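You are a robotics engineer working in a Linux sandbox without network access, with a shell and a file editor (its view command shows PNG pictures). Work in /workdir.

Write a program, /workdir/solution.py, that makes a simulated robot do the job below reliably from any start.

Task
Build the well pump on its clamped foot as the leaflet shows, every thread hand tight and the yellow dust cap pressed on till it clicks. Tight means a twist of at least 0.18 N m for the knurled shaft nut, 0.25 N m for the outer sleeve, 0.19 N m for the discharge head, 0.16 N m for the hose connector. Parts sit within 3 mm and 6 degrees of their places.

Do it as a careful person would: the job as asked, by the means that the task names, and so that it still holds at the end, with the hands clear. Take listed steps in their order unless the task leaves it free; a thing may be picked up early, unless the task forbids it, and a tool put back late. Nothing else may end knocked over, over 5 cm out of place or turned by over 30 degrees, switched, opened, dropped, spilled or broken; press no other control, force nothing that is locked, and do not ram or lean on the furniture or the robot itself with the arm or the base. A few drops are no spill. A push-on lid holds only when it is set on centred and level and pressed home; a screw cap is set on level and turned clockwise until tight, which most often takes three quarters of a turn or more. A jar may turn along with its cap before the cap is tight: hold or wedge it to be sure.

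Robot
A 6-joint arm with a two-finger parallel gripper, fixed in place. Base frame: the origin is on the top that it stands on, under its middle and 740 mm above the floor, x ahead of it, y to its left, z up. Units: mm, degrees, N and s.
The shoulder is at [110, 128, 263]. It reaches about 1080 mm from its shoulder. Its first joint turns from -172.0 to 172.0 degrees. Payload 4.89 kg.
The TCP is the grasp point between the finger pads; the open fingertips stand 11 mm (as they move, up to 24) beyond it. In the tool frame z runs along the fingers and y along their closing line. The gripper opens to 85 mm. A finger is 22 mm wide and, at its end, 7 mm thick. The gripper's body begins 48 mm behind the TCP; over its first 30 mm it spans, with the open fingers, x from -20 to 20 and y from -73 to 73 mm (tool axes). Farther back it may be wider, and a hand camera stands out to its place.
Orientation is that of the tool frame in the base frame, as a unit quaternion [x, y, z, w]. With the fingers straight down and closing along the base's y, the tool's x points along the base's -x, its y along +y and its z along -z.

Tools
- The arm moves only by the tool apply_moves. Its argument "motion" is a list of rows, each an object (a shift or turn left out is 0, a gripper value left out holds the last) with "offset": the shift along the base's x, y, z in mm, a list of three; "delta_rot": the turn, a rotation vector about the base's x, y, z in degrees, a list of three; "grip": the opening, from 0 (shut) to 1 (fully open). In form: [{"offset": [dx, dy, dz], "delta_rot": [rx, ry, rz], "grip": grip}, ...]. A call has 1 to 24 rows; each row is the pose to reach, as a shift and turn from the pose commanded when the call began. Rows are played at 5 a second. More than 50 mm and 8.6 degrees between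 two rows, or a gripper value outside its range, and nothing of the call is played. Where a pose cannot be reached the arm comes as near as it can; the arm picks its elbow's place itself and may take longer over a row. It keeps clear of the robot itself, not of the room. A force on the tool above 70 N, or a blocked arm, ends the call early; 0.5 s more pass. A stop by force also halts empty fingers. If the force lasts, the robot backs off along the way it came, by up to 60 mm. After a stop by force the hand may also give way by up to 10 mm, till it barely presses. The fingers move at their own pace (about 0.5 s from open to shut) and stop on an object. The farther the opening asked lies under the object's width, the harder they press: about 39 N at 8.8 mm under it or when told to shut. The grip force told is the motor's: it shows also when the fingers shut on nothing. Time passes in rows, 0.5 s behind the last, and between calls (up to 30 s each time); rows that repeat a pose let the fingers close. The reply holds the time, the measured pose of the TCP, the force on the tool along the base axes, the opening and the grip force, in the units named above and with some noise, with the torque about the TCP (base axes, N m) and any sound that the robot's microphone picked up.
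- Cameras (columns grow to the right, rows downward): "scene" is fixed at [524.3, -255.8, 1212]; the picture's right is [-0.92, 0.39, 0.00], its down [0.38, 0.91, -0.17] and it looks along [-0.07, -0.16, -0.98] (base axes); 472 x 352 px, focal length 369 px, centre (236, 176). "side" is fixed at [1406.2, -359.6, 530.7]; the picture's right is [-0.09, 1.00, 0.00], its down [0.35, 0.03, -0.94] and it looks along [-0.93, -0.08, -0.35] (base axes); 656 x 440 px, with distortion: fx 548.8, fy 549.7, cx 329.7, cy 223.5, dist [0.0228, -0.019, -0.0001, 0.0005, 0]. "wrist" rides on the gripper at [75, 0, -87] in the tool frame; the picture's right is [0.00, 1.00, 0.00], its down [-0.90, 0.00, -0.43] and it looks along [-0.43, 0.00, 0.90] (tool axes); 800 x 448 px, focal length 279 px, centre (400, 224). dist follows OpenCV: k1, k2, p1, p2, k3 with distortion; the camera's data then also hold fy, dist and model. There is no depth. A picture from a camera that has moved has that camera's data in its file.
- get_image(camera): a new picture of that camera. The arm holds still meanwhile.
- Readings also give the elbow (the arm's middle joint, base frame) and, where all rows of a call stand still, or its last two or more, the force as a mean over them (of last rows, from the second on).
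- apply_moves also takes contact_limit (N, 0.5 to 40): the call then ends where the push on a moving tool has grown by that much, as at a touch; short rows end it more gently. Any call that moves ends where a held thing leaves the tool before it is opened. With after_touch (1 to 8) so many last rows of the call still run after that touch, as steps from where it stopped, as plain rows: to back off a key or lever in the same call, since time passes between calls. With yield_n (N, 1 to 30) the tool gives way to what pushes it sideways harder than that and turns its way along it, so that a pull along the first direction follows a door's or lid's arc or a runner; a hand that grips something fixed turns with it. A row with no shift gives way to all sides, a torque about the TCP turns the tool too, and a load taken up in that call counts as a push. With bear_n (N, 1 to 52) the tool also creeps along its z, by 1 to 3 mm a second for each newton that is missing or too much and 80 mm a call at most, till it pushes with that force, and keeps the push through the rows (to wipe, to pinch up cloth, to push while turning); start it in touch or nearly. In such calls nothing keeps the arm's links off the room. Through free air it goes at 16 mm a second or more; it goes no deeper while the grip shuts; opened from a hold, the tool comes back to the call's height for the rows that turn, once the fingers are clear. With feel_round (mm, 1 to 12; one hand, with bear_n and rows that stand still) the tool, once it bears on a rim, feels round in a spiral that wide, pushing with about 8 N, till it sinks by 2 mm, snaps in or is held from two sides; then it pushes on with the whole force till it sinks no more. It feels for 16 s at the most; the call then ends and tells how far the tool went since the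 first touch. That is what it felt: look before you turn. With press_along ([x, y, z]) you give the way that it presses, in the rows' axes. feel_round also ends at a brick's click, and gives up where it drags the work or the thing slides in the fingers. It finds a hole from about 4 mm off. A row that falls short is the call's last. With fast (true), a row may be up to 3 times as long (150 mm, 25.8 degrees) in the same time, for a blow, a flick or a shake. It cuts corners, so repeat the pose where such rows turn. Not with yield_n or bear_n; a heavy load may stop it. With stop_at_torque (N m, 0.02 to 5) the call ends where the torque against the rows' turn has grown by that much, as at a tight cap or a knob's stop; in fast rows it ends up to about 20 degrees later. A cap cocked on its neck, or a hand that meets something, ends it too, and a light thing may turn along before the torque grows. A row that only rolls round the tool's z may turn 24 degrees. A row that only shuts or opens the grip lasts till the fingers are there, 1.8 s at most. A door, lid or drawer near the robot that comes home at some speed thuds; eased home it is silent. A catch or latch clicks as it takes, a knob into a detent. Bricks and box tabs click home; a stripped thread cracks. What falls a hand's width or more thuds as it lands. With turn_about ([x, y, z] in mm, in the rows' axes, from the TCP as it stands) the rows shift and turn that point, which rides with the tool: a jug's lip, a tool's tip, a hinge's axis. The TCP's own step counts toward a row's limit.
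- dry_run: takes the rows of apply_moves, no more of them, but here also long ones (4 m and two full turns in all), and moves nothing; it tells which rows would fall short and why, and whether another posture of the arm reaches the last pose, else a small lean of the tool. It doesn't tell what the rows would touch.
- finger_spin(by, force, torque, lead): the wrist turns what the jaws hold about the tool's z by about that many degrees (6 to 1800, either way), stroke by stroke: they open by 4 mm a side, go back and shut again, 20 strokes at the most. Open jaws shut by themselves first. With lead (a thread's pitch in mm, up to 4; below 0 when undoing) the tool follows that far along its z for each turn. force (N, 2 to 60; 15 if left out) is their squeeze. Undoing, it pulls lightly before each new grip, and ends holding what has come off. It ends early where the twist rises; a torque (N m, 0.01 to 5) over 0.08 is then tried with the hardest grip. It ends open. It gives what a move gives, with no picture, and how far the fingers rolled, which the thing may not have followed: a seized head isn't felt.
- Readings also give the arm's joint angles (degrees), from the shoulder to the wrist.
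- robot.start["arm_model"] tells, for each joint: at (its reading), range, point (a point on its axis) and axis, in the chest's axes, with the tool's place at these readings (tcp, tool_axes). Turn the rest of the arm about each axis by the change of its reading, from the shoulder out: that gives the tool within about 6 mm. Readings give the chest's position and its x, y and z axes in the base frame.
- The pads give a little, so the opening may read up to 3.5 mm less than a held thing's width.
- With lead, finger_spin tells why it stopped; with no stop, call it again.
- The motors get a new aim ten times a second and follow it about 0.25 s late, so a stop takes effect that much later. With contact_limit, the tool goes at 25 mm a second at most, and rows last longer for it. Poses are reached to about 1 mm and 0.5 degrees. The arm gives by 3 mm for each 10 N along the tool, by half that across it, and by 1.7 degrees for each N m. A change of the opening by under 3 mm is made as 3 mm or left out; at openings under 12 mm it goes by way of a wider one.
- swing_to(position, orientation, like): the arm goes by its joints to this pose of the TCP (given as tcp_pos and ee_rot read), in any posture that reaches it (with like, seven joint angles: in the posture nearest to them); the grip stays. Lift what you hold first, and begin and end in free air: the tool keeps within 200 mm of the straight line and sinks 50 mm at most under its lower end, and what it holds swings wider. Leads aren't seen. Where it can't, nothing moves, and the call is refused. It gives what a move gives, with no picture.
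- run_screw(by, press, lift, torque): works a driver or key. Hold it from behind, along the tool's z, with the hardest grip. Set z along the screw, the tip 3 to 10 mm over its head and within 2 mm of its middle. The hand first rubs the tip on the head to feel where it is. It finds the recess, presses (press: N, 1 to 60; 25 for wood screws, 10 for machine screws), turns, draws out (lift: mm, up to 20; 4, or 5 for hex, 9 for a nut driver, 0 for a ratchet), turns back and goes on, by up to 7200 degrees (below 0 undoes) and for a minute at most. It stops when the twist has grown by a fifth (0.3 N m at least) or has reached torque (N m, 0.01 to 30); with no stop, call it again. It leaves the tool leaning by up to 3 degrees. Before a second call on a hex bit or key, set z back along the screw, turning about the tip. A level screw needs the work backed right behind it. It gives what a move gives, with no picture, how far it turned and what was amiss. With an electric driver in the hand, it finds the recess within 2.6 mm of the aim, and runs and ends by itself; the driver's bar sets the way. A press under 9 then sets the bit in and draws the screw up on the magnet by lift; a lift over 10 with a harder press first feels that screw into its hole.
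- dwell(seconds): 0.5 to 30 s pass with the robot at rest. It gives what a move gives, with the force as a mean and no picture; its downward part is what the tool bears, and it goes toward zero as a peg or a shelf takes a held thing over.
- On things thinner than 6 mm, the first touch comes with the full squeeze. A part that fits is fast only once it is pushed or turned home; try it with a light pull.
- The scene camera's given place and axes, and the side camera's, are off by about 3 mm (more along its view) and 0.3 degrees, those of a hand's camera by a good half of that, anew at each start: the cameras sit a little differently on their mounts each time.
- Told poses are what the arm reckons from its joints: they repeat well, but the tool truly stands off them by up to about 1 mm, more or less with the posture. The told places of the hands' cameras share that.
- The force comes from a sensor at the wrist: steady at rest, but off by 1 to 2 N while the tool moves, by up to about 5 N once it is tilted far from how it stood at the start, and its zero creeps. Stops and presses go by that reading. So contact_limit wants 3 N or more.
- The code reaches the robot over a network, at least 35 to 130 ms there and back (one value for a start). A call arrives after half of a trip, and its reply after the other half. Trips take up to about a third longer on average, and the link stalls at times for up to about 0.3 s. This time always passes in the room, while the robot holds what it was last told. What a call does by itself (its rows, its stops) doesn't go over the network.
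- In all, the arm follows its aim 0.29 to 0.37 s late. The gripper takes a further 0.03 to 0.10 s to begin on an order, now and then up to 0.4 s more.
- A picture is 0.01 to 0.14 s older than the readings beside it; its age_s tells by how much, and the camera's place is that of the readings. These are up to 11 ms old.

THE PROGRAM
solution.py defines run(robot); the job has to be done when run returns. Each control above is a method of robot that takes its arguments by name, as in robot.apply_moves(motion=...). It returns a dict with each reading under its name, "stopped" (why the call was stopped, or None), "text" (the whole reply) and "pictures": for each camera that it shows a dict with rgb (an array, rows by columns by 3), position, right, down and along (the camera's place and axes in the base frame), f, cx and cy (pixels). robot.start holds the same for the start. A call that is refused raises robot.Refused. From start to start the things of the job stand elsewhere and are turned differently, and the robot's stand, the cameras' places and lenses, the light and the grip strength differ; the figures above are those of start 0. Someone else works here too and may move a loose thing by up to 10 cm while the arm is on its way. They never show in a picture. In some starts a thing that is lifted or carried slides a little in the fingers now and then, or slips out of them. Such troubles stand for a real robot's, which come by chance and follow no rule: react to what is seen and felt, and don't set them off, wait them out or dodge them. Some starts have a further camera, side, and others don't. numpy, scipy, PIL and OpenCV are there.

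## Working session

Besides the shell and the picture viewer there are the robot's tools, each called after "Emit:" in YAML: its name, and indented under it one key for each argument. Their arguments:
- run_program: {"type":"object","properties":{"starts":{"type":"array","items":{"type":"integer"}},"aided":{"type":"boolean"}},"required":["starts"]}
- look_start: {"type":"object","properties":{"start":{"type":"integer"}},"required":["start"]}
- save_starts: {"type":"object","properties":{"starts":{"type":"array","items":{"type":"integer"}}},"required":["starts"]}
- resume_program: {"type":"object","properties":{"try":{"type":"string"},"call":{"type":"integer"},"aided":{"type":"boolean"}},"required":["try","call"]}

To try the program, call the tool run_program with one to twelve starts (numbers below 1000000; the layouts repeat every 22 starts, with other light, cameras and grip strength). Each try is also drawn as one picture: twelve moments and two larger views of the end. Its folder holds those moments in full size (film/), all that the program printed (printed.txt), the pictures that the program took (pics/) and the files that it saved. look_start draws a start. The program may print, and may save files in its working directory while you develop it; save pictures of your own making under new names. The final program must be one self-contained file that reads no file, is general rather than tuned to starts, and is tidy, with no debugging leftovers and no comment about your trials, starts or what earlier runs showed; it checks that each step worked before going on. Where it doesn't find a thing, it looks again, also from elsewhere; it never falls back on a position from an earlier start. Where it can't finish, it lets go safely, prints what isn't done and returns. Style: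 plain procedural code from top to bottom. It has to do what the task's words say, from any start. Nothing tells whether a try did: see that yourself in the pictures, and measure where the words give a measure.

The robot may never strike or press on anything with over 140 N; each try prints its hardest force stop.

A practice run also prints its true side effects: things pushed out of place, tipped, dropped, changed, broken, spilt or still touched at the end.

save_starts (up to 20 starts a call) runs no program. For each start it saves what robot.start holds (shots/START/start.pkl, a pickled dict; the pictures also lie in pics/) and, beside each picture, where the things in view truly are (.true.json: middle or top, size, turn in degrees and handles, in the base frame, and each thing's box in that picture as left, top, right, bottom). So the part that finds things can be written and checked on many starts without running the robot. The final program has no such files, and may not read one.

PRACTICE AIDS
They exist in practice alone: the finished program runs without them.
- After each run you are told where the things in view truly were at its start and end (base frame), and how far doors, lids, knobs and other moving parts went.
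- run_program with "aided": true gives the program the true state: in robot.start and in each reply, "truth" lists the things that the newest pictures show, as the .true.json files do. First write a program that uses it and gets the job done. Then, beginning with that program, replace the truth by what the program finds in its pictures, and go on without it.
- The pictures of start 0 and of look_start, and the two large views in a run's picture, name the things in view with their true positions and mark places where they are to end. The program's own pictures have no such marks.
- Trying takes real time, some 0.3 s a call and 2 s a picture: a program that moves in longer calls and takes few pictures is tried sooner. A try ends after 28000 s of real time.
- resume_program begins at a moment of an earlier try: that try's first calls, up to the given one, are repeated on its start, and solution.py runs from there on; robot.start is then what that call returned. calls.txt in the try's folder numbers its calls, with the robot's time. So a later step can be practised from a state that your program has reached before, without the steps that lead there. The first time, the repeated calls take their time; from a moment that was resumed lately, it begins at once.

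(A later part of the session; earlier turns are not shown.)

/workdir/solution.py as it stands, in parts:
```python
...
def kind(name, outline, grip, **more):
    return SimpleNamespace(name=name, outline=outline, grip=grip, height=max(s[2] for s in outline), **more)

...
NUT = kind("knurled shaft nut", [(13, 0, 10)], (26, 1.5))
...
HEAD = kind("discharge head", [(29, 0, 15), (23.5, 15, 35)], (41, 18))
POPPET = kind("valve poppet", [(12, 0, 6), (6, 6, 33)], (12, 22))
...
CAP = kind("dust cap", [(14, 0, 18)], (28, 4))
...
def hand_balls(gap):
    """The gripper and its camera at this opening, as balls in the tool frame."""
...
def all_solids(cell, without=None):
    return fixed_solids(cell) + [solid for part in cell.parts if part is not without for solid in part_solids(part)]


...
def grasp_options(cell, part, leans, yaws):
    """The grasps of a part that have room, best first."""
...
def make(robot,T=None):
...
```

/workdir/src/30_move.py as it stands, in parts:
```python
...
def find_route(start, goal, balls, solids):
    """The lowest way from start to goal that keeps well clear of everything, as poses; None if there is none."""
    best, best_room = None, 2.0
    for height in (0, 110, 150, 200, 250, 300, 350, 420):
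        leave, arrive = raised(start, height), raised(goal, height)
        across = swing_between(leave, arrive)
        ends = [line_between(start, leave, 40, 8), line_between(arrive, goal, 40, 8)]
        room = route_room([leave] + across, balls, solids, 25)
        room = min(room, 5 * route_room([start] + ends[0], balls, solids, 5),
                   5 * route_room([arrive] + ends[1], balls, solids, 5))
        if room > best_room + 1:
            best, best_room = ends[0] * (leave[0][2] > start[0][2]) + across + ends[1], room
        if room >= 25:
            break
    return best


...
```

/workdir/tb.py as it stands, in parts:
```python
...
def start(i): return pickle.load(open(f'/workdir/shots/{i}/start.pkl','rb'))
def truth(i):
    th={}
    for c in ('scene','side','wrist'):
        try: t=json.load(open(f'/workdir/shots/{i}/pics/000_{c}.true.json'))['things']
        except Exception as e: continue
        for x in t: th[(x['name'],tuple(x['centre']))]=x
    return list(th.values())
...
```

```bash
cd /workdir && for f in ex/dbg.py ex/vis.py ex/e2.py; do echo "=== $f"; cat $f; done; tail -22 solution.py; cat tb.py
```

```text
=== ex/dbg.py
np.set_printoptions(precision=2,suppress=True,linewidth=200)
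VERB=[0]
def log(*a): print(*[round(float(x),2) if isinstance(x,(float,np.floating)) else x for x in a])
def short(s): 
    import re
    return re.sub(r'stopped in row \d+: |; the commanded pose.*','',s or '').replace('the force on the tool changed by as much as was asked','TOUCH')
def brief(cell,tag=''):
    r=cell.reply
    ex=[l for l in r['text'].split('\n') if l.split(':')[0] not in ('t','tcp_pos','ee_rot','contact_force','ft_torque','finger_gap','finger_force','joint angles','elbow','chest position','chest axes',"joints allow a turn about the tool's z of") and not l.startswith('stopped in')]
    h=getattr(cell,'held',None)
    b='' if h is None or cell.foot is None else 'part %s'%(compose(cell.tool,h.in_hand)[0]-cell.foot[0]).round(1)
    print('  ',tag,'t',r['t'],r['tcp_pos'],b,'F',r['contact_force'],'T',r['ft_torque'],'g',r['finger_gap'],r['finger_force'],short(r['stopped']),ex or '')
def log_move(cell,options):
    if VERB[0] or options or cell.reply['stopped'] or 'sound' in cell.reply['text'] or 'heard' in cell.reply['text']: brief(cell,str(options) if options else '')
=== ex/vis.py
import cv2
from scipy.optimize import least_squares
from scipy import ndimage as ndi
def proj(p,X):
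    d=np.asarray(X,float)-p['position']; z=d@p['along']
    return np.stack([p['cx']+p['f']*(d@p['right'])/z,p['cy']+p.get('fy',p['f'])*(d@p['down'])/z],-1)
def corrected(p,k):
    M=np.stack([p['right'],p['down'],p['along']],1)
    q=dict(p); q['position']=p['position']+M@k[:3]
    M2=M@Rot.from_rotvec(np.radians(k[3:6])).as_matrix()
    q['right'],q['down'],q['along']=M2.T
    return q
def onzs(p,uv,z):
    uv=np.asarray(uv,float)
    d=p['right']*((uv[...,:1]-p['cx'])/p['f'])+p['down']*((uv[...,1:]-p['cy'])/p.get('fy',p['f']))+p['along']
    return p['position']+d*((z-p['position'][2])/d[...,2:])
def redges(p,c,z,r,w,sign,n=72,minstep=15):
    a=np.arange(n)*2*np.pi/n; s=np.arange(-w,w+.01,.1)
    X=np.stack([c[0]+np.outer(np.cos(a),r+s),c[1]+np.outer(np.sin(a),r+s),np.full((n,len(s)),z)],-1)
    uv=proj(p,X).astype(np.float32)
    I=cv2.remap(p['rgb'].astype(np.float32),uv[...,0],uv[...,1],cv2.INTER_LINEAR)
    g=ndi.gaussian_filter1d(I,3,axis=1,order=1)*10
    g=np.linalg.norm(g,axis=2) if sign==0 else sign*g.mean(2)
    k=g[:,1:-1].argmax(1)+1; i=np.arange(n)
    ok=(g[i,k]>minstep)&(k>1)&(k<len(s)-2)
    return uv[i,k][ok]
def circfit(P,c0,r=None,fs=.15):
    f=lambda x:np.linalg.norm(P[:,:2]-x[:2],axis=1)-(x[2] if r is None else r)
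    x0=list(c0[:2])+([np.median(np.linalg.norm(P[:,:2]-c0[:2],axis=1))] if r is None else [])
    o=least_squares(f,x0,loss='cauchy',f_scale=fs)
    return o.x,f(o.x)
=== ex/e2.py
import cv2
K=np.array([-0.41,1.97,-0.67,-0.04,-0.04,0.02]); C=np.array([290.03,-430.49,0]); HEX=134.
Rot=Rotation; ndi=ndimage
KINDS={k.name:k for k in (RING,IMPELLER,BOWL,SPIDER,BUSH,NUT,SLEEVE,HEAD,POPPET,CONNECTOR,CAP)}
M={'strainer ring':(22,28.5,-1),'stage impeller':(10,19.8,-1),'diffuser bowl':(20,6.5,1),'bearing spider':(12,25.3,-1),'shaft bush':(18,6.1,1),'knurled shaft nut':(10,4.7,1),'discharge head':(35,13.8,1),'valve poppet':(33,4.8,-1),'outer sleeve':(124,29,-1),'dust cap':(18,13,-1),'hose connector':(43,8,1)}
def make(robot,T=None):
    cell=SimpleNamespace(robot=robot,held=None,foot=standing_at(C[0],C[1],HEX),pump=[(36,0,22),(26,0,55),(6,0,152)],scenery=[],parts=[])
    note(cell,robot.start); cell.aim=cell.tool
    bl=np.array([481.3,-926,0]);br=np.array([199.6,-612.5,0]); u=unit(br-bl)
    fr=(bl,turn(UP*bearing(u))@turn([-29,0,0]))
    cell.scenery=[box(fr,(0,0,0),(422,100,305)),box((bl,turn(UP*bearing(u))),(-200,235,0),(1600,300,470))]
    for t in T or robot.start['truth']:
        k=KINDS[t['name']]; c=np.array(t['centre'])
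        if np.linalg.norm((c-C)[:2])<5: continue
        if t['tilt']>45:
            a=heading({'outer sleeve':158,'hose connector':-134}[k.name]); pose=(c-a*k.height/2,frame_along(a))
        else: pose=standing_at(c[0],c[1],t['yaw'])
        cell.parts.append(SimpleNamespace(kind=k,pose=pose))
    cell.parts.append(SimpleNamespace(kind=CAP,pose=standing_at(437,-268)))
    return cell
def shot(cell): return corrected(cell.robot.get_image(camera='wrist')['pictures']['wrist'],K)
def locate(p,n,c,ws=(2.5,1.2,.8)):
    h,r,s=M[n]; z=c[2]+h; cc=np.array(c[:2],float)
    for ww in ws:
        uv=redges(p,cc,z,r,ww,s,minstep=5)
        if len(uv)<8: log('no edges'); return c
        x,res=circfit(onzs(p,uv,z),cc,None if ww<1 else r); cc=x[:2]
    log('loc',n,x[:2]-c[:2],x[2:],(abs(res)<.2).sum()); return np.array([*cc,c[2]])
def pick(cell,part,leans,yaws=range(0,360,10),look=True,squeeze=12):
    o=grasp_options(cell,part,leans,yaws)[0]; log('PICK',part.kind.name,part.pose[0],o.yaw,o.lean,o.score)
    assert travel(cell,o.above,o.gap); glide(cell,o.above); p=shot(cell)
    if look: part.pose=(locate(p,part.kind.name,part.pose[0]),part.pose[1])
    pose,w=grasp_pose(part,o.yaw,o.lean)
    glide(cell,shifted(pose,(o.above[0]-o.pose[0])*.5)); feel_toward(cell,pose,6)
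    set_gap(cell,max(0,w-squeeze)); play(cell,[cell.aim]); p=shot(cell)
    if look: part.pose=(locate(p,part.kind.name,part.pose[0]),part.pose[1])
    part.in_hand=compose(inverse(cell.tool),part.pose); cell.held=part; part.gap=o.gap; brief(cell,'gripped')
    glide(cell,o.above,step=20); return o
def tool_for(part,pose): return compose(pose,inverse(part.in_hand))
def best_spin(cell,part,zs,spins,at=C,solids=None):
    best=[]
    for s in spins:
        solids=[x for x in all_solids(cell,part)]
        r=min(room_at(tool_for(part,(at+UP*z,turn(UP*s))),hand_balls(part.gap),solids[:6]+[x for p in cell.parts if p is not part for x in part_solids(p)]) for z in zs)
        R=tool_for(part,(at,turn(UP*s)))[1]
        best.append((min(r,20)-abs(wrap(bearing(R[:,1])-90+60))/30,s))
    return max(best)[1]
def held(cell): return compose(cell.tool,cell.held.in_hand)[0]
def release(cell,up=None):
    part=cell.held; set_gap(cell,part.gap); brief(cell,'open'); cell.held=None; cell.parts.remove(part)
    if up: glide(cell,(np.array([*cell.aim[0][:2],up]),cell.aim[1])); shot(cell)
def over(cell,part,z,spin):
    at=lambda z:tool_for(part,(C+UP*z,turn(UP*spin)))
    assert travel(cell,at(z+8)); glide(cell,at(z)); locate(shot(cell),part.kind.name,held(cell)); return at
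def place(cell,part,seat,spins=range(0,360,15),limit=6,top=156):
    spin=best_spin(cell,part,(seat,top),spins); at=over(cell,part,top,spin)
    for k in range(3):
        feel_toward(cell,at(seat-4),limit)
        if held(cell)[2]<seat+2.5: break
        shot(cell); play(cell,[cell.aim]*2,bear_n=8,feel_round=2,press_along=[0,0,-1])
        if held(cell)[2]<seat+2.5: break
    return at
def press_impeller(cell,yaw,seat):
    R=hand_rotation(yaw,-30)
    at=lambda z:(C+UP*z-R@[-11,0,fingertip(20)],R)
    glide(cell,at(seat+28)); set_gap(cell,20)
    feel_toward(cell,at(seat),4); log('top at',cell.tool[0][2]-at(0)[0][2])
    for k in range(5):
        play(cell,[shifted(cell.aim,-UP*3)]*3); brief(cell,'press %.1f'%(cell.tool[0][2]-at(0)[0][2]))
    glide(cell,at(165)); shot(cell)
def relocate(cell,part,xy,leans):
    pick(cell,part,leans,look=not is_lying(part)); at=np.array([*xy,0.])
    s=best_spin(cell,part,(0,40),range(0,360,15),at); goal=lambda z:tool_for(part,(at+UP*z,turn(UP*s)))
    assert travel(cell,goal(30)); glide(cell,goal(8)); feel_toward(cell,goal(-5),5); part.pose=compose(cell.tool,part.in_hand); log('set',part.pose[0])
    part.pose=(part.pose[0]*[1,1,0],turn(UP*s)); set_gap(cell,part.gap); cell.held=None; glide(cell,goal(50))
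def get(cell,k):
    part=min([p for p in cell.parts if p.kind is k],key=lambda p:np.linalg.norm(p.pose[0]-C)); return part
    assert travel(cell,goal(30)); glide(cell,goal(8)); feel_toward(cell,goal(-5),5); part.pose=compose(cell.tool,part.in_hand); log('set',part.pose[0])
    part.pose=(part.pose[0]*[1,1,0],turn(UP*s)); set_gap(cell,part.gap); cell.held=None; glide(cell,goal(50))
def get(cell,k):
    part=min([p for p in cell.parts if p.kind is k],key=lambda p:np.linalg.norm(p.pose[0]-C)); return part
def run(robot):
    cell=make(robot)
    def take(k,lean):
        part=get(cell,k)
        if not grasp_options(cell,part,[lean],range(0,360,10)): relocate(cell,part,(480,-520),[0,15,30,45])
        pick(cell,part,[lean]); return part
    place(cell,take(RING,-25),22); release(cell,200)
    for k in range(4):
        part=take(IMPELLER,-25); seat=57+17*k
        spin=best_spin(cell,part,(seat,156),np.arange(0,360,60)+HEX); at=over(cell,part,156,spin)
        feel_toward(cell,at(seat-3),32); yaw=bearing(cell.tool[1][:,1])-90
        release(cell); press_impeller(cell,yaw,seat)
        place(cell,take(BOWL,-25),52+17*k); release(cell,200); cell.pump.append((26,0,72+17*k))
    place(cell,take(SPIDER,-25),120); release(cell,200)
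    place(cell,take(BUSH,-25),122); release(cell,200)
    part=take(NUT,0); at=over(cell,part,156,best_spin(cell,part,(140,156),range(0,360,15)))
    feel_toward(cell,at(135),5); shot(cell)
    print(part.in_hand)
import json,pickle,numpy as np,cv2,glob,os
from scipy.spatial.transform import Rotation as Rot
def loadpic(path):
    p=json.load(open(path[:-4]+'.json'))
    for k in ('position','right','down','along'): p[k]=np.array(p[k],float)
    p['rgb']=cv2.imread(path)[:,:,::-1].copy()
    return p
def start(i): return pickle.load(open(f'/workdir/shots/{i}/start.pkl','rb'))
def truth(i):
    th={}
    for c in ('scene','side','wrist'):
        try: t=json.load(open(f'/workdir/shots/{i}/pics/000_{c}.true.json'))['things']
        except Exception as e: continue
        for x in t: th[(x['name'],tuple(x['centre']))]=x
    return list(th.values())
def ray(p,u,v):
    x=(u-p['cx'])/p['f']; y=(v-p['cy'])/p.get('fy',p['f'])
    d=p['right']*x+p['down']*y+p['along']
    return d/np.linalg.norm(d)
def onz(p,u,v,z):
    d=ray(p,u,v); return p['position']+d*(z-p['position'][2])/d[2]
def proj(p,X):
    d=np.asarray(X,float)-p['position']; z=d@p['along']
    return np.stack([p['cx']+p['f']*(d@p['right'])/z,p['cy']+p.get('fy',p['f'])*(d@p['down'])/z],-1)
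def tri(obs):
    A=np.zeros((3,3));b=np.zeros(3)
    for p,u,v in obs:
        d=ray(p,u,v);M=np.eye(3)-np.outer(d,d);A+=M;b+=M@p['position']
    return np.linalg.solve(A,b)
def save(name,rgb): cv2.imwrite('/workdir/tmp/'+name+'.png',np.ascontiguousarray(rgb[:,:,::-1]))
def tile(ims,cols):
    h=max(i.shape[0] for i in ims);w=max(i.shape[1] for i in ims)
    rows=(len(ims)+cols-1)//cols
    m=np.zeros((rows*h,cols*w,3),np.uint8)
    for k,i in enumerate(ims): m[k//cols*h:k//cols*h+i.shape[0],k%cols*w:k%cols*w+i.shape[1]]=i
    return m
def ortho(p,c,z,half,res=0.2):
    n=int(round(half/res)); g=np.arange(-n,n+1)*res
    X,Y=np.meshgrid(c[0]+g,c[1]-g)
    uv=proj(p,np.stack([X,Y,np.full_like(X,z)],-1)).astype(np.float32)
    return cv2.remap(p['rgb'],uv[...,0],uv[...,1],cv2.INTER_CUBIC)
def gain(i,k=1.4): return np.clip(i*float(k),0,255).astype(np.uint8)
def up(i,k): return cv2.resize(i,None,fx=k,fy=k,interpolation=cv2.INTER_CUBIC)
def pics(run,cam='wrist'):
    d=sorted(glob.glob(f'/workdir/runs/{run:03d}_*'))[0]
    return [loadpic(f) for f in sorted(glob.glob(d+f'/pics/*{cam}.png'))]
from scipy.optimize import least_squares
from scipy import ndimage as ndi
def corrected(p,k):
    M=np.stack([p['right'],p['down'],p['along']],1)
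    q=dict(p); q['position']=p['position']+M@k[:3]
    M2=M@Rot.from_rotvec(np.radians(k[3:6])).as_matrix()
    q['right'],q['down'],q['along']=M2.T
    return q
def onzs(p,uv,z):
    uv=np.asarray(uv,float)
    d=p['right']*((uv[...,:1]-p['cx'])/p['f'])+p['down']*((uv[...,1:]-p['cy'])/p.get('fy',p['f']))+p['along']
    return p['position']+d*((z-p['position'][2])/d[...,2:])
def redges(p,c,z,r,w,sign,n=72,minstep=15):
    a=np.arange(n)*2*np.pi/n; s=np.arange(-w,w+.01,.1)
    X=np.stack([c[0]+np.outer(np.cos(a),r+s),c[1]+np.outer(np.sin(a),r+s),np.full((n,len(s)),z)],-1)
    uv=proj(p,X).astype(np.float32)
    I=cv2.remap(p['rgb'].astype(np.float32),uv[...,0],uv[...,1],cv2.INTER_LINEAR)
    g=ndi.gaussian_filter1d(I,3,axis=1,order=1)*10
    g=np.linalg.norm(g,axis=2) if sign==0 else sign*g.mean(2)
    k=g[:,1:-1].argmax(1)+1; i=np.arange(n)
    ok=(g[i,k]>minstep)&(k>1)&(k<len(s)-2)
    return uv[i,k][ok]
def circfit(P,c0,r=None,fs=.15):
    f=lambda x:np.linalg.norm(P[:,:2]-x[:2],axis=1)-(x[2] if r is None else r)
    x0=list(c0[:2])+([np.median(np.linalg.norm(P[:,:2]-c0[:2],axis=1))] if r is None else [])
    o=least_squares(f,x0,loss='cauchy',f_scale=fs)
    return o.x,f(o.x)
def drawcirc(img,p,c,z,r,k,off,col=(255,0,255),n=90):
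    a=np.arange(n)*2*np.pi/n
    uv=proj(p,np.stack([c[0]+r*np.cos(a),c[1]+r*np.sin(a),np.full(n,z)],-1))
    uv=(uv-off+.5)*k-.5
    for q in uv: cv2.circle(img,(int(round(q[0])),int(round(q[1]))),1,col,-1)
def front(p,c,z0,z1,half,res=0.1,grid=5):
    d=np.array(c[:2])-p['position'][:2]; d/=np.linalg.norm(d); t=np.array([d[1],-d[0]])
    g=np.arange(-half,half+1e-6,res); z=np.arange(z1,z0-1e-6,-res)
    G,Z=np.meshgrid(g,z)
    uv=proj(p,np.stack([c[0]+G*t[0],c[1]+G*t[1],Z],-1)).astype(np.float32)
    im=gain(cv2.remap(p['rgb'],uv[...,0],uv[...,1],cv2.INTER_CUBIC))
    for zz in np.arange(np.ceil(z0/grid)*grid,z1+.1,grid):
        y=int(round((z1-zz)/res)); im[y:y+1,::6]=(255,0,255); cv2.putText(im,'%d'%zz,(2,y-2),0,.45,(255,255,0))
    for xx in np.arange(-(half//grid)*grid,half+.1,grid):
        x=int(round((xx+half)/res)); im[::6,x:x+1]=(255,0,255)
    return im
def top(p,c,z,half,res=0.1,grid=5):
    im=gain(ortho(p,c,z,half,res))
    for xx in np.arange(-(half//grid)*grid,half+.1,grid):
        x=int(round((xx+half)/res)); im[::6,x:x+1]=(255,0,255); im[x:x+1,::6]=(255,0,255)
    return im
```

```bash
cd /workdir && sed -i 's/best, best_room = ends\[0\] \* (leave\[0\]\[2\] > start\[0\]\[2\]) + across + ends\[1\], room/best, best_room = (ends[0] if leave[0][2] > start[0][2] else []) + across + ends[1], room/' src/30_move.py && tail -17 solution.py > ex/run1.py && head -3 ex/run1.py && ./mk < ex/run1.py && cat > tmp/t.py <<'E'
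import sys; sys.path.insert(0,'/workdir')
import tb,time
from solution import *
r=SimpleNamespace(start=tb.start(3))
cell=make(r,tb.truth(3))
for part in cell.parts:
    t=time.time(); o=grasp_options(cell,part,[-25 if part.kind not in (NUT,HEAD,POPPET,CAP) else 0],range(0,360,10)); t1=time.time()-t
    if o:
        t=time.time(); rt=find_route(cell.aim,o[0].above,hand_balls(85),all_solids(cell)); print(part.kind.name,part.pose[0],len(o),o[0].yaw,o[0].score,t1,rt and len(rt),time.time()-t)
    else: print(part.kind.name,part.pose[0],'none')
E
python3 tmp/t.py
```

```text
    cell=make(robot)
    def take(k,lean):
        part=get(cell,k)
strainer ring [ 556. -651.    0.] 28 270 19.43481034885254 0.45964717864990234 17 0.11429071426391602
stage impeller [ 479. -524.    0.] 33 300 19.94411365154223 0.5465404987335205 14 0.08816218376159668
diffuser bowl [ 534. -447.    0.] 34 300 19.90679365667846 0.5648601055145264 14 0.08988785743713379
stage impeller [ 658. -642.    0.] 20 240 18.61421611227794 0.32605934143066406 22 0.14037847518920898
diffuser bowl [ 279. -564.    0.] 34 280 19.969843851635957 0.5651657581329346 14 0.08526730537414551
stage impeller [ 393. -484.    0.] 30 290 19.974418699695434 0.4910731315612793 14 0.0907602310180664
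diffuser bowl [ 632. -518.    0.] 34 270 19.230339331629295 0.5857548713684082 18 0.1206364631652832
stage impeller [ 495. -774.    0.] 19 20 17.960863680944456 0.3352017402648926 13 0.1032254695892334
diffuser bowl [ 656. -800.    0.] 6 160 16.568011418616795 0.12725567817687988 33 0.20080804824829102
bearing spider [ 440. -361.    0.] 34 300 19.96907709623704 0.5418863296508789 14 0.08565545082092285
shaft bush [ 585. -569.    0.] 34 270 19.3390927828833 0.5580062866210938 18 0.11600232124328613
valve poppet [ 127. -344.    0.] 34 260 17.63523406358197 0.5339224338531494 14 0.8383009433746338
knurled shaft nut [ 352. -394.    0.] 5 230 7.395839940330086 0.19922304153442383 26 0.514958381652832
outer sleeve [ 361.49 -277.23   30.  ] 24 290 19.960155071997917 0.39894890785217285 14 0.15813684463500977
discharge head [ 187. -392.    0.] 33 270 8.458277694890294 0.5018949508666992 14 0.259662389755249
hose connector [ 230.94 -298.53   16.  ] 24 250 19.612357513020992 0.3825647830963135 16 0.197251558303833
dust cap [ 437. -268.    0.] 34 310 19.943800920981502 0.5209612846374512 14 0.10592293739318848
```

```bash
cd /workdir && sed -i '1i def run(robot):' ex/run1.py && ./mk < ex/run1.py && python3 -c "import solution"
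```

```text
(no output)
```

Emit:
run_program:
  starts: [3]
  aided: true

```text
start 3: the program ran to its end; ended at 388 s after 248 calls; force stops 0; side effects: wp nut is still touched; picture: runs/010_start3/film.png
truly, at the start (base frame, mm): strainer ring middle [556.0, -651.0, 11.0], turned 57.0 degrees; stage impeller middle [479.0, -524.0, 5.0], turned 86.0 degrees; diffuser bowl middle [534.0, -447.0, 10.0], turned -149.0 degrees; stage impeller middle [658.0, -642.0, 5.0], turned 24.0 degrees; diffuser bowl middle [279.0, -564.0, 10.0], turned 179.0 degrees; stage impeller middle [393.0, -484.0, 5.0], turned 24.0 degrees; diffuser bowl middle [632.0, -518.0, 10.0], turned -176.0 degrees; stage impeller middle [495.0, -774.0, 5.0], turned -70.0 degrees; diffuser bowl middle [656.0, -800.0, 10.0], turned -162.0 degrees; bearing spider middle [440.0, -361.0, 6.0], turned -71.0 degrees; shaft bush middle [585.0, -569.0, 9.0], turned -117.0 degrees; valve poppet middle [127.0, -344.0, 17.0], turned -20.0 degrees; knurled shaft nut middle [352.0, -394.0, 5.0], turned 55.0 degrees; outer sleeve middle [304.0, -254.0, 30.0], turned 158.0 degrees; discharge head middle [187.0, -392.0, 18.0], turned -48.0 degrees; hose connector middle [216.0, -314.0, 16.0], turned -44.0 degrees
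truly, at the end (base frame, mm): strainer ring middle [291.0, -432.0, 33.0], turned 90.0 degrees; stage impeller middle [290.0, -432.0, 79.0], turned 73.0 degrees; diffuser bowl middle [290.0, -432.0, 81.0], turned -150.0 degrees; stage impeller middle [290.0, -432.0, 113.0], turned 74.0 degrees; diffuser bowl middle [291.0, -432.0, 64.0], turned -164.0 degrees; stage impeller middle [290.0, -432.0, 62.0], turned 13.0 degrees; diffuser bowl middle [290.0, -432.0, 98.0], turned -150.0 degrees; stage impeller middle [290.0, -431.0, 96.0], turned -167.0 degrees; diffuser bowl middle [290.0, -432.0, 115.0], turned -15.0 degrees; bearing spider middle [290.0, -432.0, 128.0], turned -76.0 degrees; shaft bush middle [289.0, -432.0, 133.0], turned -123.0 degrees; valve poppet middle [127.0, -344.0, 17.0], turned -20.0 degrees; knurled shaft nut middle [290.0, -432.0, 157.0], turned 136.0 degrees; outer sleeve middle [304.0, -254.0, 30.0], turned 158.0 degrees; discharge head middle [187.0, -392.0, 18.0], turned -48.0 degrees; hose connector middle [216.0, -314.0, 16.0], turned -44.0 degrees
 -436.5, 162.3] part [ -0.5   0.2 124.8] F [1.1, 0.2, 0.2] T [0.0, 0.12, -0.02] g 23.9 41.6 it sank and bears again, or is held from two sides ['mean force: [-1.01, 1.61, 7.23]', 'the tool went since the first touch: [-1.3, 0.7, 0.2]']
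   {'contact_limit': 6} t 313.0 [292.3, -436.7, 162.2] part [ -0.6  -0.  124.7] F [0.1, 0.7, 0.1] T [-0.1, 0.0, -0.03] g 23.9 41.6 TOUCH 
   {'bear_n': 8, 'feel_round': 2, 'press_along': [0, 0, -1]} t 330.3 [293.4, -436.7, 162.0] part [  0.3  -0.  124.5] F [-2.2, 1.0, 8.0] T [0.03, 0.04, -0.08] g 23.9 41.5  ['mean force: [-0.43, 1.0, 6.87]', 'the tool went since the first touch: [1.0, -0.3, -0.1]']
   {'contact_limit': 6} t 331.4 [293.8, -436.3, 162.0] part [  0.5   0.5 124.6] F [-1.2, 0.3, 0.6] T [-0.04, 0.08, -0.04] g 23.9 41.8 TOUCH 
   {'bear_n': 8, 'feel_round': 2, 'press_along': [0, 0, -1]} t 348.8 [292.4, -436.6, 163.8] part [ -0.8  -0.2 126.3] F [-0.1, 0.5, -0.7] T [-0.01, 0.01, -0.05] g 23.9 42.1  ['mean force: [-0.46, 1.15, 6.69]', 'the tool went since the first touch: [-1.5, 0.2, 1.9]']
   open t 350.1 [292.4, -436.6, 163.8] part [ -0.8  -0.2 126.3] F [-0.2, 0.3, -0.6] T [0.02, -0.01, -0.06] g 37.6 0.0  ['mean force: [-0.16, 0.36, -0.55]']
PICK knurled shaft nut [ 352. -394.    0.] 220 15 8.01
loc knurled shaft nut [1.62 2.04] [4.43] 65
   {'contact_limit': 6} t 360.6 [358.3, -388.6, 27.4]  F [-0.2, 1.0, 1.0] T [-0.12, -0.08, 0.01] g 40.7 0.1  
loc knurled shaft nut [0.08 0.2 ] [4.92] 54
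   gripped t 362.7 [358.3, -388.6, 27.4] part [63.7 38.7  0. ] F [-0.1, 0.4, 0.6] T [-0.05, -0.08, 0.0] g 26.0 41.9  ['mean force: [-0.03, 0.77, 0.84]']
   {'contact_limit': 5} t 370.1 [478.0, -514.7, 27.4] part [190.2 -89.3  -0. ] F [0.0, 1.1, 1.2] T [-0.19, 0.0, -0.02] g 26.0 41.7 TOUCH 
set [ 480.26 -519.78   -0.01]
PICK knurled shaft nut [ 480.26 -519.78   -0.  ] 300 0 19.93
loc knurled shaft nut [ 1.26 -0.44] [4.88] 59
   {'contact_limit': 6} t 378.4 [481.3, -519.7, 24.8]  F [0.5, 1.3, 0.6] T [-0.17, 0.07, -0.01] g 39.7 0.1  
loc knurled shaft nut [-0.07  0.53] [4.93] 66
   gripped t 380.6 [481.4, -519.8, 25.2] part [191.4 -89.2   0. ] F [0.1, 0.4, 1.6] T [-0.1, 0.07, -0.02] g 26.0 42.2  ['mean force: [0.2, 0.45, 1.43]']
loc knurled shaft nut [-0.09  0.29] [4.93] 65
   {'contact_limit': 5} t 387.8 [289.5, -430.3, 177.0] part [ -0.5   0.3 151.8] F [0.3, 1.4, -0.6] T [-0.18, 0.05, -0.02] g 26.0 42.1 TOUCH 
(array([-0.06,  0.17, 25.2 ]), array([[ 0.97, -0.25,  0.01],
       [-0.25, -0.97, -0.  ],
       [ 0.01,  0.  , -1.  ]]))
```

```bash
cd /workdir && ./pr 10 210 | head -150
```

```text
PICK strainer ring [ 556. -651.    0.] 270 -25 19.43
loc strainer ring [-0.14  1.56] [28.51] 60
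   {'contact_limit': 6} t 8.8 [555.5, -654.8, 28.0]  F [-0.4, 0.8, -0.1] T [-0.07, -0.03, -0.06] g 72.0 0.1  
loc strainer ring [-0.14  0.53] [28.31] 55
   gripped t 10.9 [555.7, -654.8, 28.2] part [ 265.7 -218.4   -0. ] F [-0.1, 0.8, 0.4] T [-0.06, 0.02, -0.04] g 58.0 41.6  ['mean force: [-0.49, 0.52, -0.03]']
loc strainer ring [ 0.12 -0.08] [28.3] 34
   {'contact_limit': 6} t 24.9 [293.2, -435.4, 50.2] part [-0.1  0.  22. ] F [-0.3, 0.3, -0.1] T [0.02, 0.0, -0.05] g 58.0 42.2 TOUCH 
   open t 26.2 [293.2, -435.4, 50.2] part [-0.1  0.  22. ] F [-0.6, 0.5, -0.8] T [0.01, -0.05, -0.06] g 72.5 0.1  ['mean force: [-0.36, 0.52, -0.7]']
PICK stage impeller [ 393. -484.    0.] 290 -25 19.97
loc stage impeller [0.14 1.21] [19.81] 70
   {'contact_limit': 6} t 34.3 [395.1, -489.2, 26.6]  F [-0.5, 0.1, -0.3] T [0.03, -0.02, -0.09] g 54.4 0.0  
loc stage impeller [-0.33  0.12] [19.69] 54
   gripped t 36.8 [395.1, -489.3, 26.7] part [102.8 -52.2  -0. ] F [-0.8, 0.4, -0.7] T [0.03, -0.06, -0.09] g 39.9 41.9  ['mean force: [-0.79, 0.21, -0.42]']
loc stage impeller [0.1  0.09] [19.72] 45
   {'contact_limit': 32} t 47.2 [291.2, -437.5, 83.4] part [ 0.  -0.1 56.7] F [0.4, 2.9, 11.0] T [-0.02, 0.14, 0.03] g 39.9 41.8  
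   open t 49.3 [291.2, -437.4, 83.3] part [ 0.  -0.  56.6] F [-0.1, 0.6, -0.3] T [-0.04, 0.02, -0.02] g 53.5 0.1  ['mean force: [-0.09, 0.69, 0.25]']
   {'contact_limit': 4} t 53.3 [290.9, -433.0, 93.8]  F [-0.9, 0.0, 0.1] T [0.0, -0.08, -0.1] g 19.5 0.0 TOUCH 
top at 67.78
   press 67.7 t 54.6 [290.9, -433.0, 93.7]  F [-1.4, 2.6, 8.6] T [0.08, -0.06, -0.1] g 19.5 0.0  ['mean force: [-1.14, 2.48, 8.44]']
   press 67.6 t 55.9 [290.9, -433.1, 93.6]  F [-1.6, 4.7, 18.0] T [0.18, -0.01, -0.07] g 19.5 0.1  ['mean force: [-1.85, 4.8, 17.75]']
   press 67.5 t 57.1 [291.0, -433.2, 93.5]  F [-2.5, 7.3, 27.6] T [0.28, -0.04, -0.08] g 19.9 0.9  ['mean force: [-2.38, 7.27, 27.45]']
   press 67.4 t 58.4 [291.0, -433.2, 93.4]  F [-2.9, 9.4, 37.0] T [0.38, -0.04, -0.08] g 19.9 1.4  ['mean force: [-2.8, 9.5, 36.72]']
   press 67.3 t 59.7 [291.1, -433.3, 93.3]  F [-3.0, 11.7, 46.4] T [0.42, 0.01, -0.08] g 20.4 1.9  ['mean force: [-3.03, 11.28, 45.75]']
PICK diffuser bowl [ 279. -564.    0.] 280 -25 19.97
loc diffuser bowl [0.05 1.31] [6.48] 66
   {'contact_limit': 6} t 67.9 [280.0, -568.2, 26.7]  F [-0.6, 0.6, -0.4] T [-0.03, -0.05, -0.08] g 65.1 0.1  
loc diffuser bowl [-0.12  0.33] [6.54] 63
   gripped t 70.0 [280.0, -568.3, 26.9] part [ -11.1 -131.9   -0. ] F [-0.9, 0.9, 0.4] T [-0.07, -0.07, -0.11] g 50.8 41.8  ['mean force: [-0.54, 0.83, 0.4]']
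loc diffuser bowl [-0.07  0.1 ] [6.58] 36
   {'contact_limit': 6} t 81.1 [293.0, -435.9, 80.9] part [ 0.3 -0.1 54. ] F [-0.5, 0.5, 0.7] T [-0.03, -0.02, -0.07] g 50.8 42.3 TOUCH 
   open t 82.4 [293.0, -435.9, 80.9] part [ 0.3 -0.1 54. ] F [-0.6, 0.6, 0.1] T [-0.06, -0.08, -0.08] g 65.5 0.0  ['mean force: [-0.48, 0.56, 0.01]']
PICK stage impeller [ 479. -524.    0.] 300 -25 19.94
loc stage impeller [-0.67  1.68] [19.78] 68
   {'contact_limit': 6} t 90.7 [481.2, -528.0, 26.5]  F [-0.1, 1.1, -0.7] T [-0.09, 0.03, -0.02] g 54.4 0.1  
loc stage impeller [-0.42 -0.09] [19.67] 50
   gripped t 92.9 [481.2, -528.1, 26.5] part [187.9 -91.9   0. ] F [-0.7, 1.0, -0.2] T [-0.07, -0.04, -0.04] g 39.9 41.7  ['mean force: [-0.52, 0.85, -0.14]']
loc stage impeller [ 0.27 -0.  ] [19.71] 43
   {'contact_limit': 32} t 103.3 [292.0, -437.0, 104.4] part [-0.1 -0.2 77.9] F [-1.8, 5.7, 19.9] T [0.19, -0.02, -0.04] g 39.7 41.8  
   open t 105.4 [292.0, -437.0, 104.3] part [-0.1 -0.2 77.8] F [-0.9, 0.8, -0.6] T [-0.06, -0.1, -0.07] g 53.5 0.1  ['mean force: [-0.63, 0.93, -0.62]']
   {'contact_limit': 4} t 109.5 [291.0, -433.1, 115.7]  F [-0.8, 0.4, 0.2] T [-0.03, -0.05, -0.1] g 19.5 0.1 TOUCH 
top at 89.68
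   press 89.6 t 110.8 [291.0, -433.2, 115.6]  F [-1.7, 2.4, 8.3] T [0.1, -0.06, -0.12] g 19.5 0.1  ['mean force: [-1.29, 2.67, 8.37]']
   press 89.5 t 112.0 [291.0, -433.2, 115.5]  F [-1.9, 4.8, 18.0] T [0.12, 0.01, -0.07] g 19.5 0.4  ['mean force: [-1.84, 4.76, 17.69]']
   press 86.8 t 113.3 [291.0, -433.6, 112.8]  F [-1.8, 5.2, 20.4] T [0.15, 0.0, -0.07] g 19.5 0.0  ['mean force: [-2.11, 5.27, 20.28]']
   press 84.5 t 114.6 [290.9, -433.3, 110.5]  F [-1.9, 6.2, 20.8] T [0.14, 0.03, -0.04] g 19.5 0.2  ['mean force: [-2.13, 6.14, 20.89]']
   press 84.4 t 115.8 [290.9, -433.4, 110.4]  F [-2.5, 8.3, 30.8] T [0.21, 0.06, -0.04] g 19.9 0.9  ['mean force: [-2.58, 8.24, 30.83]']
PICK diffuser bowl [ 534. -447.    0.] 300 -25 19.91
loc diffuser bowl [-0.42  0.86] [6.47] 72
   {'contact_limit': 6} t 125.2 [536.6, -451.3, 26.2]  F [-0.5, 0.9, -0.4] T [-0.09, 0.0, -0.07] g 65.1 0.1  
loc diffuser bowl [0.3  0.16] [6.49] 70
   gripped t 127.3 [536.6, -451.4, 26.4] part [243.8 -15.5   0. ] F [-0.6, 0.5, 0.6] T [-0.09, -0.01, -0.07] g 50.8 41.8  ['mean force: [-0.7, 0.39, 0.35]']
loc diffuser bowl [-0.14  0.21] [6.58] 42
   {'contact_limit': 6} t 138.3 [292.7, -436.2, 97.4] part [ 0.  -0.1 71. ] F [-0.1, -0.2, 0.7] T [0.04, 0.0, -0.05] g 50.8 42.5 TOUCH 
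   open t 139.6 [292.8, -436.1, 97.4] part [-0.  -0.2 71. ] F [-0.2, 0.3, -1.1] T [0.05, 0.03, -0.06] g 65.5 0.2  ['mean force: [-0.25, 0.27, -0.68]']
PICK stage impeller [ 495. -774.    0.] 20 -25 17.96
loc stage impeller [0.14 0.38] [19.86] 71
   {'contact_limit': 6} t 148.9 [501.4, -771.2, 26.5]  F [0.6, 0.2, 0.1] T [-0.02, 0.04, -0.05] g 53.5 0.2  
loc stage impeller [-0.29  0.67] [19.7] 53
   gripped t 151.0 [501.4, -771.0, 26.7] part [ 204.8 -342.5    0. ] F [-0.1, 1.0, 1.2] T [-0.04, -0.06, -0.02] g 39.9 41.6  ['mean force: [-0.12, 0.86, 1.33]']
loc stage impeller [-0.59  0.83] [19.66] 48
   {'contact_limit': 32} t 162.3 [291.6, -437.9, 120.1] part [ 0.4 -0.5 93.4] F [1.3, 1.9, 14.8] T [0.14, 0.0, -0.05] g 39.9 41.9  
   open t 164.0 [291.6, -437.8, 120.0] part [ 0.4 -0.4 93.3] F [0.3, 0.6, -0.6] T [-0.01, 0.06, -0.01] g 54.8 0.1  ['mean force: [-0.01, 0.43, -0.51]']
   {'contact_limit': 4} t 167.9 [290.5, -432.0, 129.6]  F [-1.0, 1.1, -0.9] T [-0.04, -0.07, -0.1] g 19.5 0.1 TOUCH 
top at 103.58
   press 102.9 t 169.2 [290.4, -432.3, 128.9]  F [-1.4, 2.5, 6.5] T [0.05, -0.05, -0.1] g 19.5 0.0  ['mean force: [-1.25, 2.37, 6.09]']
   press 101.6 t 170.5 [290.4, -432.7, 127.6]  F [-0.9, 3.0, 11.2] T [0.04, 0.03, -0.01] g 19.5 0.9  ['mean force: [-1.27, 3.01, 10.67]']
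   press 101.5 t 171.8 [290.4, -432.7, 127.5]  F [-1.8, 6.0, 21.4] T [0.13, 0.02, -0.06] g 19.5 0.4  ['mean force: [-1.83, 5.7, 20.71]']
   press 101.4 t 173.0 [290.4, -432.8, 127.4]  F [-2.5, 7.2, 27.5] T [0.21, 0.0, -0.08] g 19.5 0.6  ['mean force: [-2.32, 7.24, 27.36]']
   press 101.2 t 174.3 [290.4, -432.9, 127.2]  F [-3.0, 9.3, 36.5] T [0.29, 0.02, -0.07] g 19.5 0.0  ['mean force: [-2.86, 9.31, 36.32]']
PICK diffuser bowl [ 632. -518.    0.] 270 -25 19.23
loc diffuser bowl [-0.13  1.39] [6.48] 69
   {'contact_limit': 6} t 183.4 [631.5, -523.1, 26.2]  F [-0.5, 0.5, -0.5] T [-0.04, -0.01, -0.07] g 64.9 0.0  
loc diffuser bowl [-0.29  0.1 ] [6.5] 59
   gripped t 185.6 [631.5, -523.3, 26.5] part [341.6 -86.    0. ] F [-0.2, 0.4, -0.1] T [-0.05, 0.06, -0.04] g 50.8 42.0  ['mean force: [-0.48, 0.48, -0.13]']
loc diffuser bowl [0.7  0.66] [6.37] 35
   {'contact_limit': 6} t 196.4 [292.5, -437.1, 114.7] part [-0.5 -0.5 88.2] F [-0.4, 0.7, 0.6] T [-0.05, -0.03, -0.06] g 50.8 41.8 TOUCH 
   open t 197.7 [292.5, -437.0, 114.6] part [-0.5 -0.4 88.1] F [-0.3, 1.0, -0.4] T [-0.07, 0.0, -0.05] g 65.5 0.1  ['mean force: [-0.3, 0.94, -0.28]']
PICK stage impeller [ 658. -642.    0.] 240 -25 18.61
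loc stage impeller [0.66 1.44] [19.81] 68
   {'contact_limit': 6} t 207.1 [655.2, -646.4, 26.5]  F [-0.7, 1.3, -0.2] T [-0.15, -0.07, -0.08] g 54.8 0.0  
loc stage impeller [-0.23  0.24] [19.74] 52
   gripped t 209.3 [655.1, -646.5, 26.7] part [ 368.4 -209.8   -0. ] F [-1.1, 1.0, 0.1] T [-0.11, -0.08, -0.08] g 39.7 42.0  ['mean force: [-1.27, 1.09, 0.35]']
loc stage impeller [0.42 0.42] [19.78] 50
   {'contact_limit': 32} t 219.4 [292.3, -437.3, 135.6] part [ -0.3  -0.2 108.9] F [-0.8, 3.6, 9.4] T [0.13, 0.05, -0.04] g 39.7 41.5  
   open t 221.1 [292.2, -437.2, 135.6] part [ -0.4  -0.1 108.9] F [0.0, 1.2, -0.9] T [-0.08, 0.03, -0.03] g 54.8 0.0  ['mean force: [-0.15, 0.78, -0.84]']
   {'contact_limit': 4} t 225.1 [291.1, -433.0, 145.2]  F [-1.3, 1.2, -0.3] T [-0.09, -0.13, -0.11] g 19.5 0.1 TOUCH 
top at 119.18
   press 118.6 t 226.4 [291.1, -433.0, 144.6]  F [-1.7, 2.9, 6.8] T [-0.01, -0.06, -0.09] g 19.5 0.1  ['mean force: [-1.56, 2.71, 6.51]']
   press 118.4 t 227.7 [291.1, -433.1, 144.4]  F [-2.3, 4.7, 14.2] T [0.08, -0.06, -0.09] g 19.5 0.4  ['mean force: [-2.28, 4.64, 14.21]']
   press 118.3 t 228.9 [291.1, -433.2, 144.3]  F [-2.8, 7.0, 23.6] T [0.16, -0.02, -0.08] g 19.5 0.1  ['mean force: [-2.9, 7.02, 23.38]']
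   press 118.2 t 230.2 [291.2, -433.2, 144.2]  F [-3.5, 9.5, 33.1] T [0.2, 0.0, -0.07] g 19.5 0.4  ['mean force: [-3.56, 9.25, 32.52]']
   press 118.2 t 231.5 [291.2, -433.0, 144.2]  F [-4.3, 11.6, 41.8] T [0.32, 0.04, -0.07] g 19.9 1.0  ['mean force: [-4.23, 11.3, 41.23]']
PICK diffuser bowl [ 656. -800.    0.] 160 -25 16.57
loc diffuser bowl [1.13 0.74] [6.32] 67
   {'contact_limit': 6} t 242.7 [651.4, -797.5, 26.9]  F [-0.5, 1.0, 0.2] T [-0.18, -0.05, 0.01] g 65.1 0.1  
loc diffuser bowl [-0.1   0.26] [6.43] 64
   gripped t 244.8 [651.3, -797.4, 27.2] part [ 367.  -368.5   -0. ] F [-0.6, 1.5, 1.4] T [-0.14, -0.02, 0.01] g 50.4 42.3  ['mean force: [-0.54, 1.3, 1.3]']
loc diffuser bowl [-0.14  1.05] [6.31] 37
   {'contact_limit': 6} t 258.7 [293.8, -434.8, 132.8] part [ -0.2   0.1 105.6] F [-0.2, 0.8, -0.5] T [-0.05, -0.01, -0.05] g 50.4 42.0 TOUCH 
   {'bear_n': 8, 'feel_round': 2, 'press_along': [0, 0, -1]} t 264.2 [292.7, -436.7, 132.0] part [ -1.3  -1.8 104.8] F [0.2, 1.1, 0.0] T [-0.02, 0.05, -0.06] g 50.4 41.7 SANK ['mean force: [-0.76, 0.72, 7.4]', 
   open t 265.4 [292.8, -436.7, 132.0] part [ -1.2  -1.8 104.8] F [-0.2, 0.9, -0.5] T [-0.07, 0.02, -0.04] g 65.5 0.0  ['mean force: [-0.1, 0.84, -0.57]']
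PICK bearing spider [ 440. -361.    0.] 300 -25 19.97
loc bearing spider [-0.12  1.56] [25.08] 60
   {'contact_limit': 6} t 274.0 [442.3, -364.7, 25.3]  F [0.0, 0.8, 0.0] T [-0.1, 0.02, -0.03] g 65.5 0.0  
loc bearing spider [-0.1   0.39] [25.03] 59
   gripped t 276.1 [442.3, -364.7, 25.5] part [149.7  71.4  -0. ] F [-0.2, 1.0, 0.9] T [-0.12, 0.0, -0.04] g 50.8 41.8  ['mean force: [-0.04, 0.77, 0.55]']
loc bearing spider [ 0.19 -0.46] [25.12] 16
   {'contact_limit': 6} t 284.4 [292.4, -436.6, 147.5] part [  0.3  -0.3 122. ] F [-0.4, 0.2, 0.1] T [-0.02, -0.06, -0.08] g 50.8 41.5 TOUCH 
   open t 285.7 [292.4, -436.5, 147.4] part [  0.3  -0.2 121.9] F [-0.8, 0.7, -1.1] T [-0.02, -0.06, -0.08] g 65.5 0.0  ['mean force: [-0.78, 0.65, -0.81]']
PICK shaft bush [ 585. -569.    0.] 300 -25 19.95
loc shaft bush [-0.28  1.31] [5.97] 68
   {'contact_limit': 6} t 294.8 [587.8, -573.7, 37.1]  F [-0.9, 0.5, 0.1] T [-0.03, -0.1, -0.08] g 37.6 0.0  
loc shaft bush [-0.38  0.25] [6.11] 63
   gripped t 297.0 [587.9, -573.7, 37.4] part [ 294.3 -137.    -0. ] F [-0.1, 0.3, 0.9] T [-0.03, -0.02, -0.05] g 23.9 41.7  ['mean force: [-0.24, 0.22, 0.74]']
loc shaft bush [0.2  0.42] [6.13] 50
   {'contact_limit': 6} t 306.6 [293.4, -437.1, 162.0] part [  0.3  -0.1 124.6] F [-0.7, 0.7, 0.6] T [-0.06, -0.03, -0.07] g 23.9 41.9 TOUCH 
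   {'bear_n': 8, 'feel_round': 2, 'press_along': [0, 0, -1]} t 311.8 [292.2, -436.5, 162.3] part [ -0.5   0.2 124.8] F [1.1, 0.2, 0.2] T [0.0, 0.12, -0.02] g 23.9 41.6 SANK ['mean force: [-1.01, 1.61, 7.23]', '
   {'contact_limit': 6} t 313.0 [292.3, -436.7, 162.2] part [ -0.6  -0.  124.7] F [0.1, 0.7, 0.1] T [-0.1, 0.0, -0.03] g 23.9 41.6 TOUCH 
   {'bear_n': 8, 'feel_round': 2, 'press_along': [0, 0, -1]} t 330.3 [293.4, -436.7, 162.0] part [  0.3  -0.  124.5] F [-2.2, 1.0, 8.0] T [0.03, 0.04, -0.08] g 23.9 41.5  ['mean force: [-0.43, 1.0, 6.87]', 'the
   {'contact_limit': 6} t 331.4 [293.8, -436.3, 162.0] part [  0.5   0.5 124.6] F [-1.2, 0.3, 0.6] T [-0.04, 0.08, -0.04] g 23.9 41.8 TOUCH 
   {'bear_n': 8, 'feel_round': 2, 'press_along': [0, 0, -1]} t 348.8 [292.4, -436.6, 163.8] part [ -0.8  -0.2 126.3] F [-0.1, 0.5, -0.7] T [-0.01, 0.01, -0.05] g 23.9 42.1  ['mean force: [-0.46, 1.15, 6.69]', '
   open t 350.1 [292.4, -436.6, 163.8] part [ -0.8  -0.2 126.3] F [-0.2, 0.3, -0.6] T [0.02, -0.01, -0.06] g 37.6 0.0  ['mean force: [-0.16, 0.36, -0.55]']
PICK knurled shaft nut [ 352. -394.    0.] 220 15 8.01
loc knurled shaft nut [1.62 2.04] [4.43] 65
   {'contact_limit': 6} t 360.6 [358.3, -388.6, 27.4]  F [-0.2, 1.0, 1.0] T [-0.12, -0.08, 0.01] g 40.7 0.1  
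loc knurled shaft nut [0.08 0.2 ] [4.92] 54
   gripped t 362.7 [358.3, -388.6, 27.4] part [63.7 38.7  0. ] F [-0.1, 0.4, 0.6] T [-0.05, -0.08, 0.0] g 26.0 41.9  ['mean force: [-0.03, 0.77, 0.84]']
   {'contact_limit': 5} t 370.1 [478.0, -514.7, 27.4] part [190.2 -89.3  -0. ] F [0.0, 1.1, 1.2] T [-0.19, 0.0, -0.02] g 26.0 41.7 TOUCH 
set [ 480.26 -519.78   -0.01]
PICK knurled shaft nut [ 480.26 -519.78   -0.  ] 300 0 19.93
loc knurled shaft nut [ 1.26 -0.44] [4.88] 59
   {'contact_limit': 6} t 378.4 [481.3, -519.7, 24.8]  F [0.5, 1.3, 0.6] T [-0.17, 0.07, -0.01] g 39.7 0.1  
loc knurled shaft nut [-0.07  0.53] [4.93] 66
   gripped t 380.6 [481.4, -519.8, 25.2] part [191.4 -89.2   0. ] F [0.1, 0.4, 1.6] T [-0.1, 0.07, -0.02] g 26.0 42.2  ['mean force: [0.2, 0.45, 1.43]']
loc knurled shaft nut [-0.09  0.29] [4.93] 65
   {'contact_limit': 5} t 387.8 [289.5, -430.3, 177.0] part [ -0.5   0.3 151.8] F [0.3, 1.4, -0.6] T [-0.18, 0.05, -0.02] g 26.0 42.1 TOUCH 
(array([-0.06,  0.17, 25.2 ]), array([[ 0.97, -0.25,  0.01],
       [-0.25, -0.97, -0.  ],
       [ 0.01,  0.  , -1.  ]]))
```

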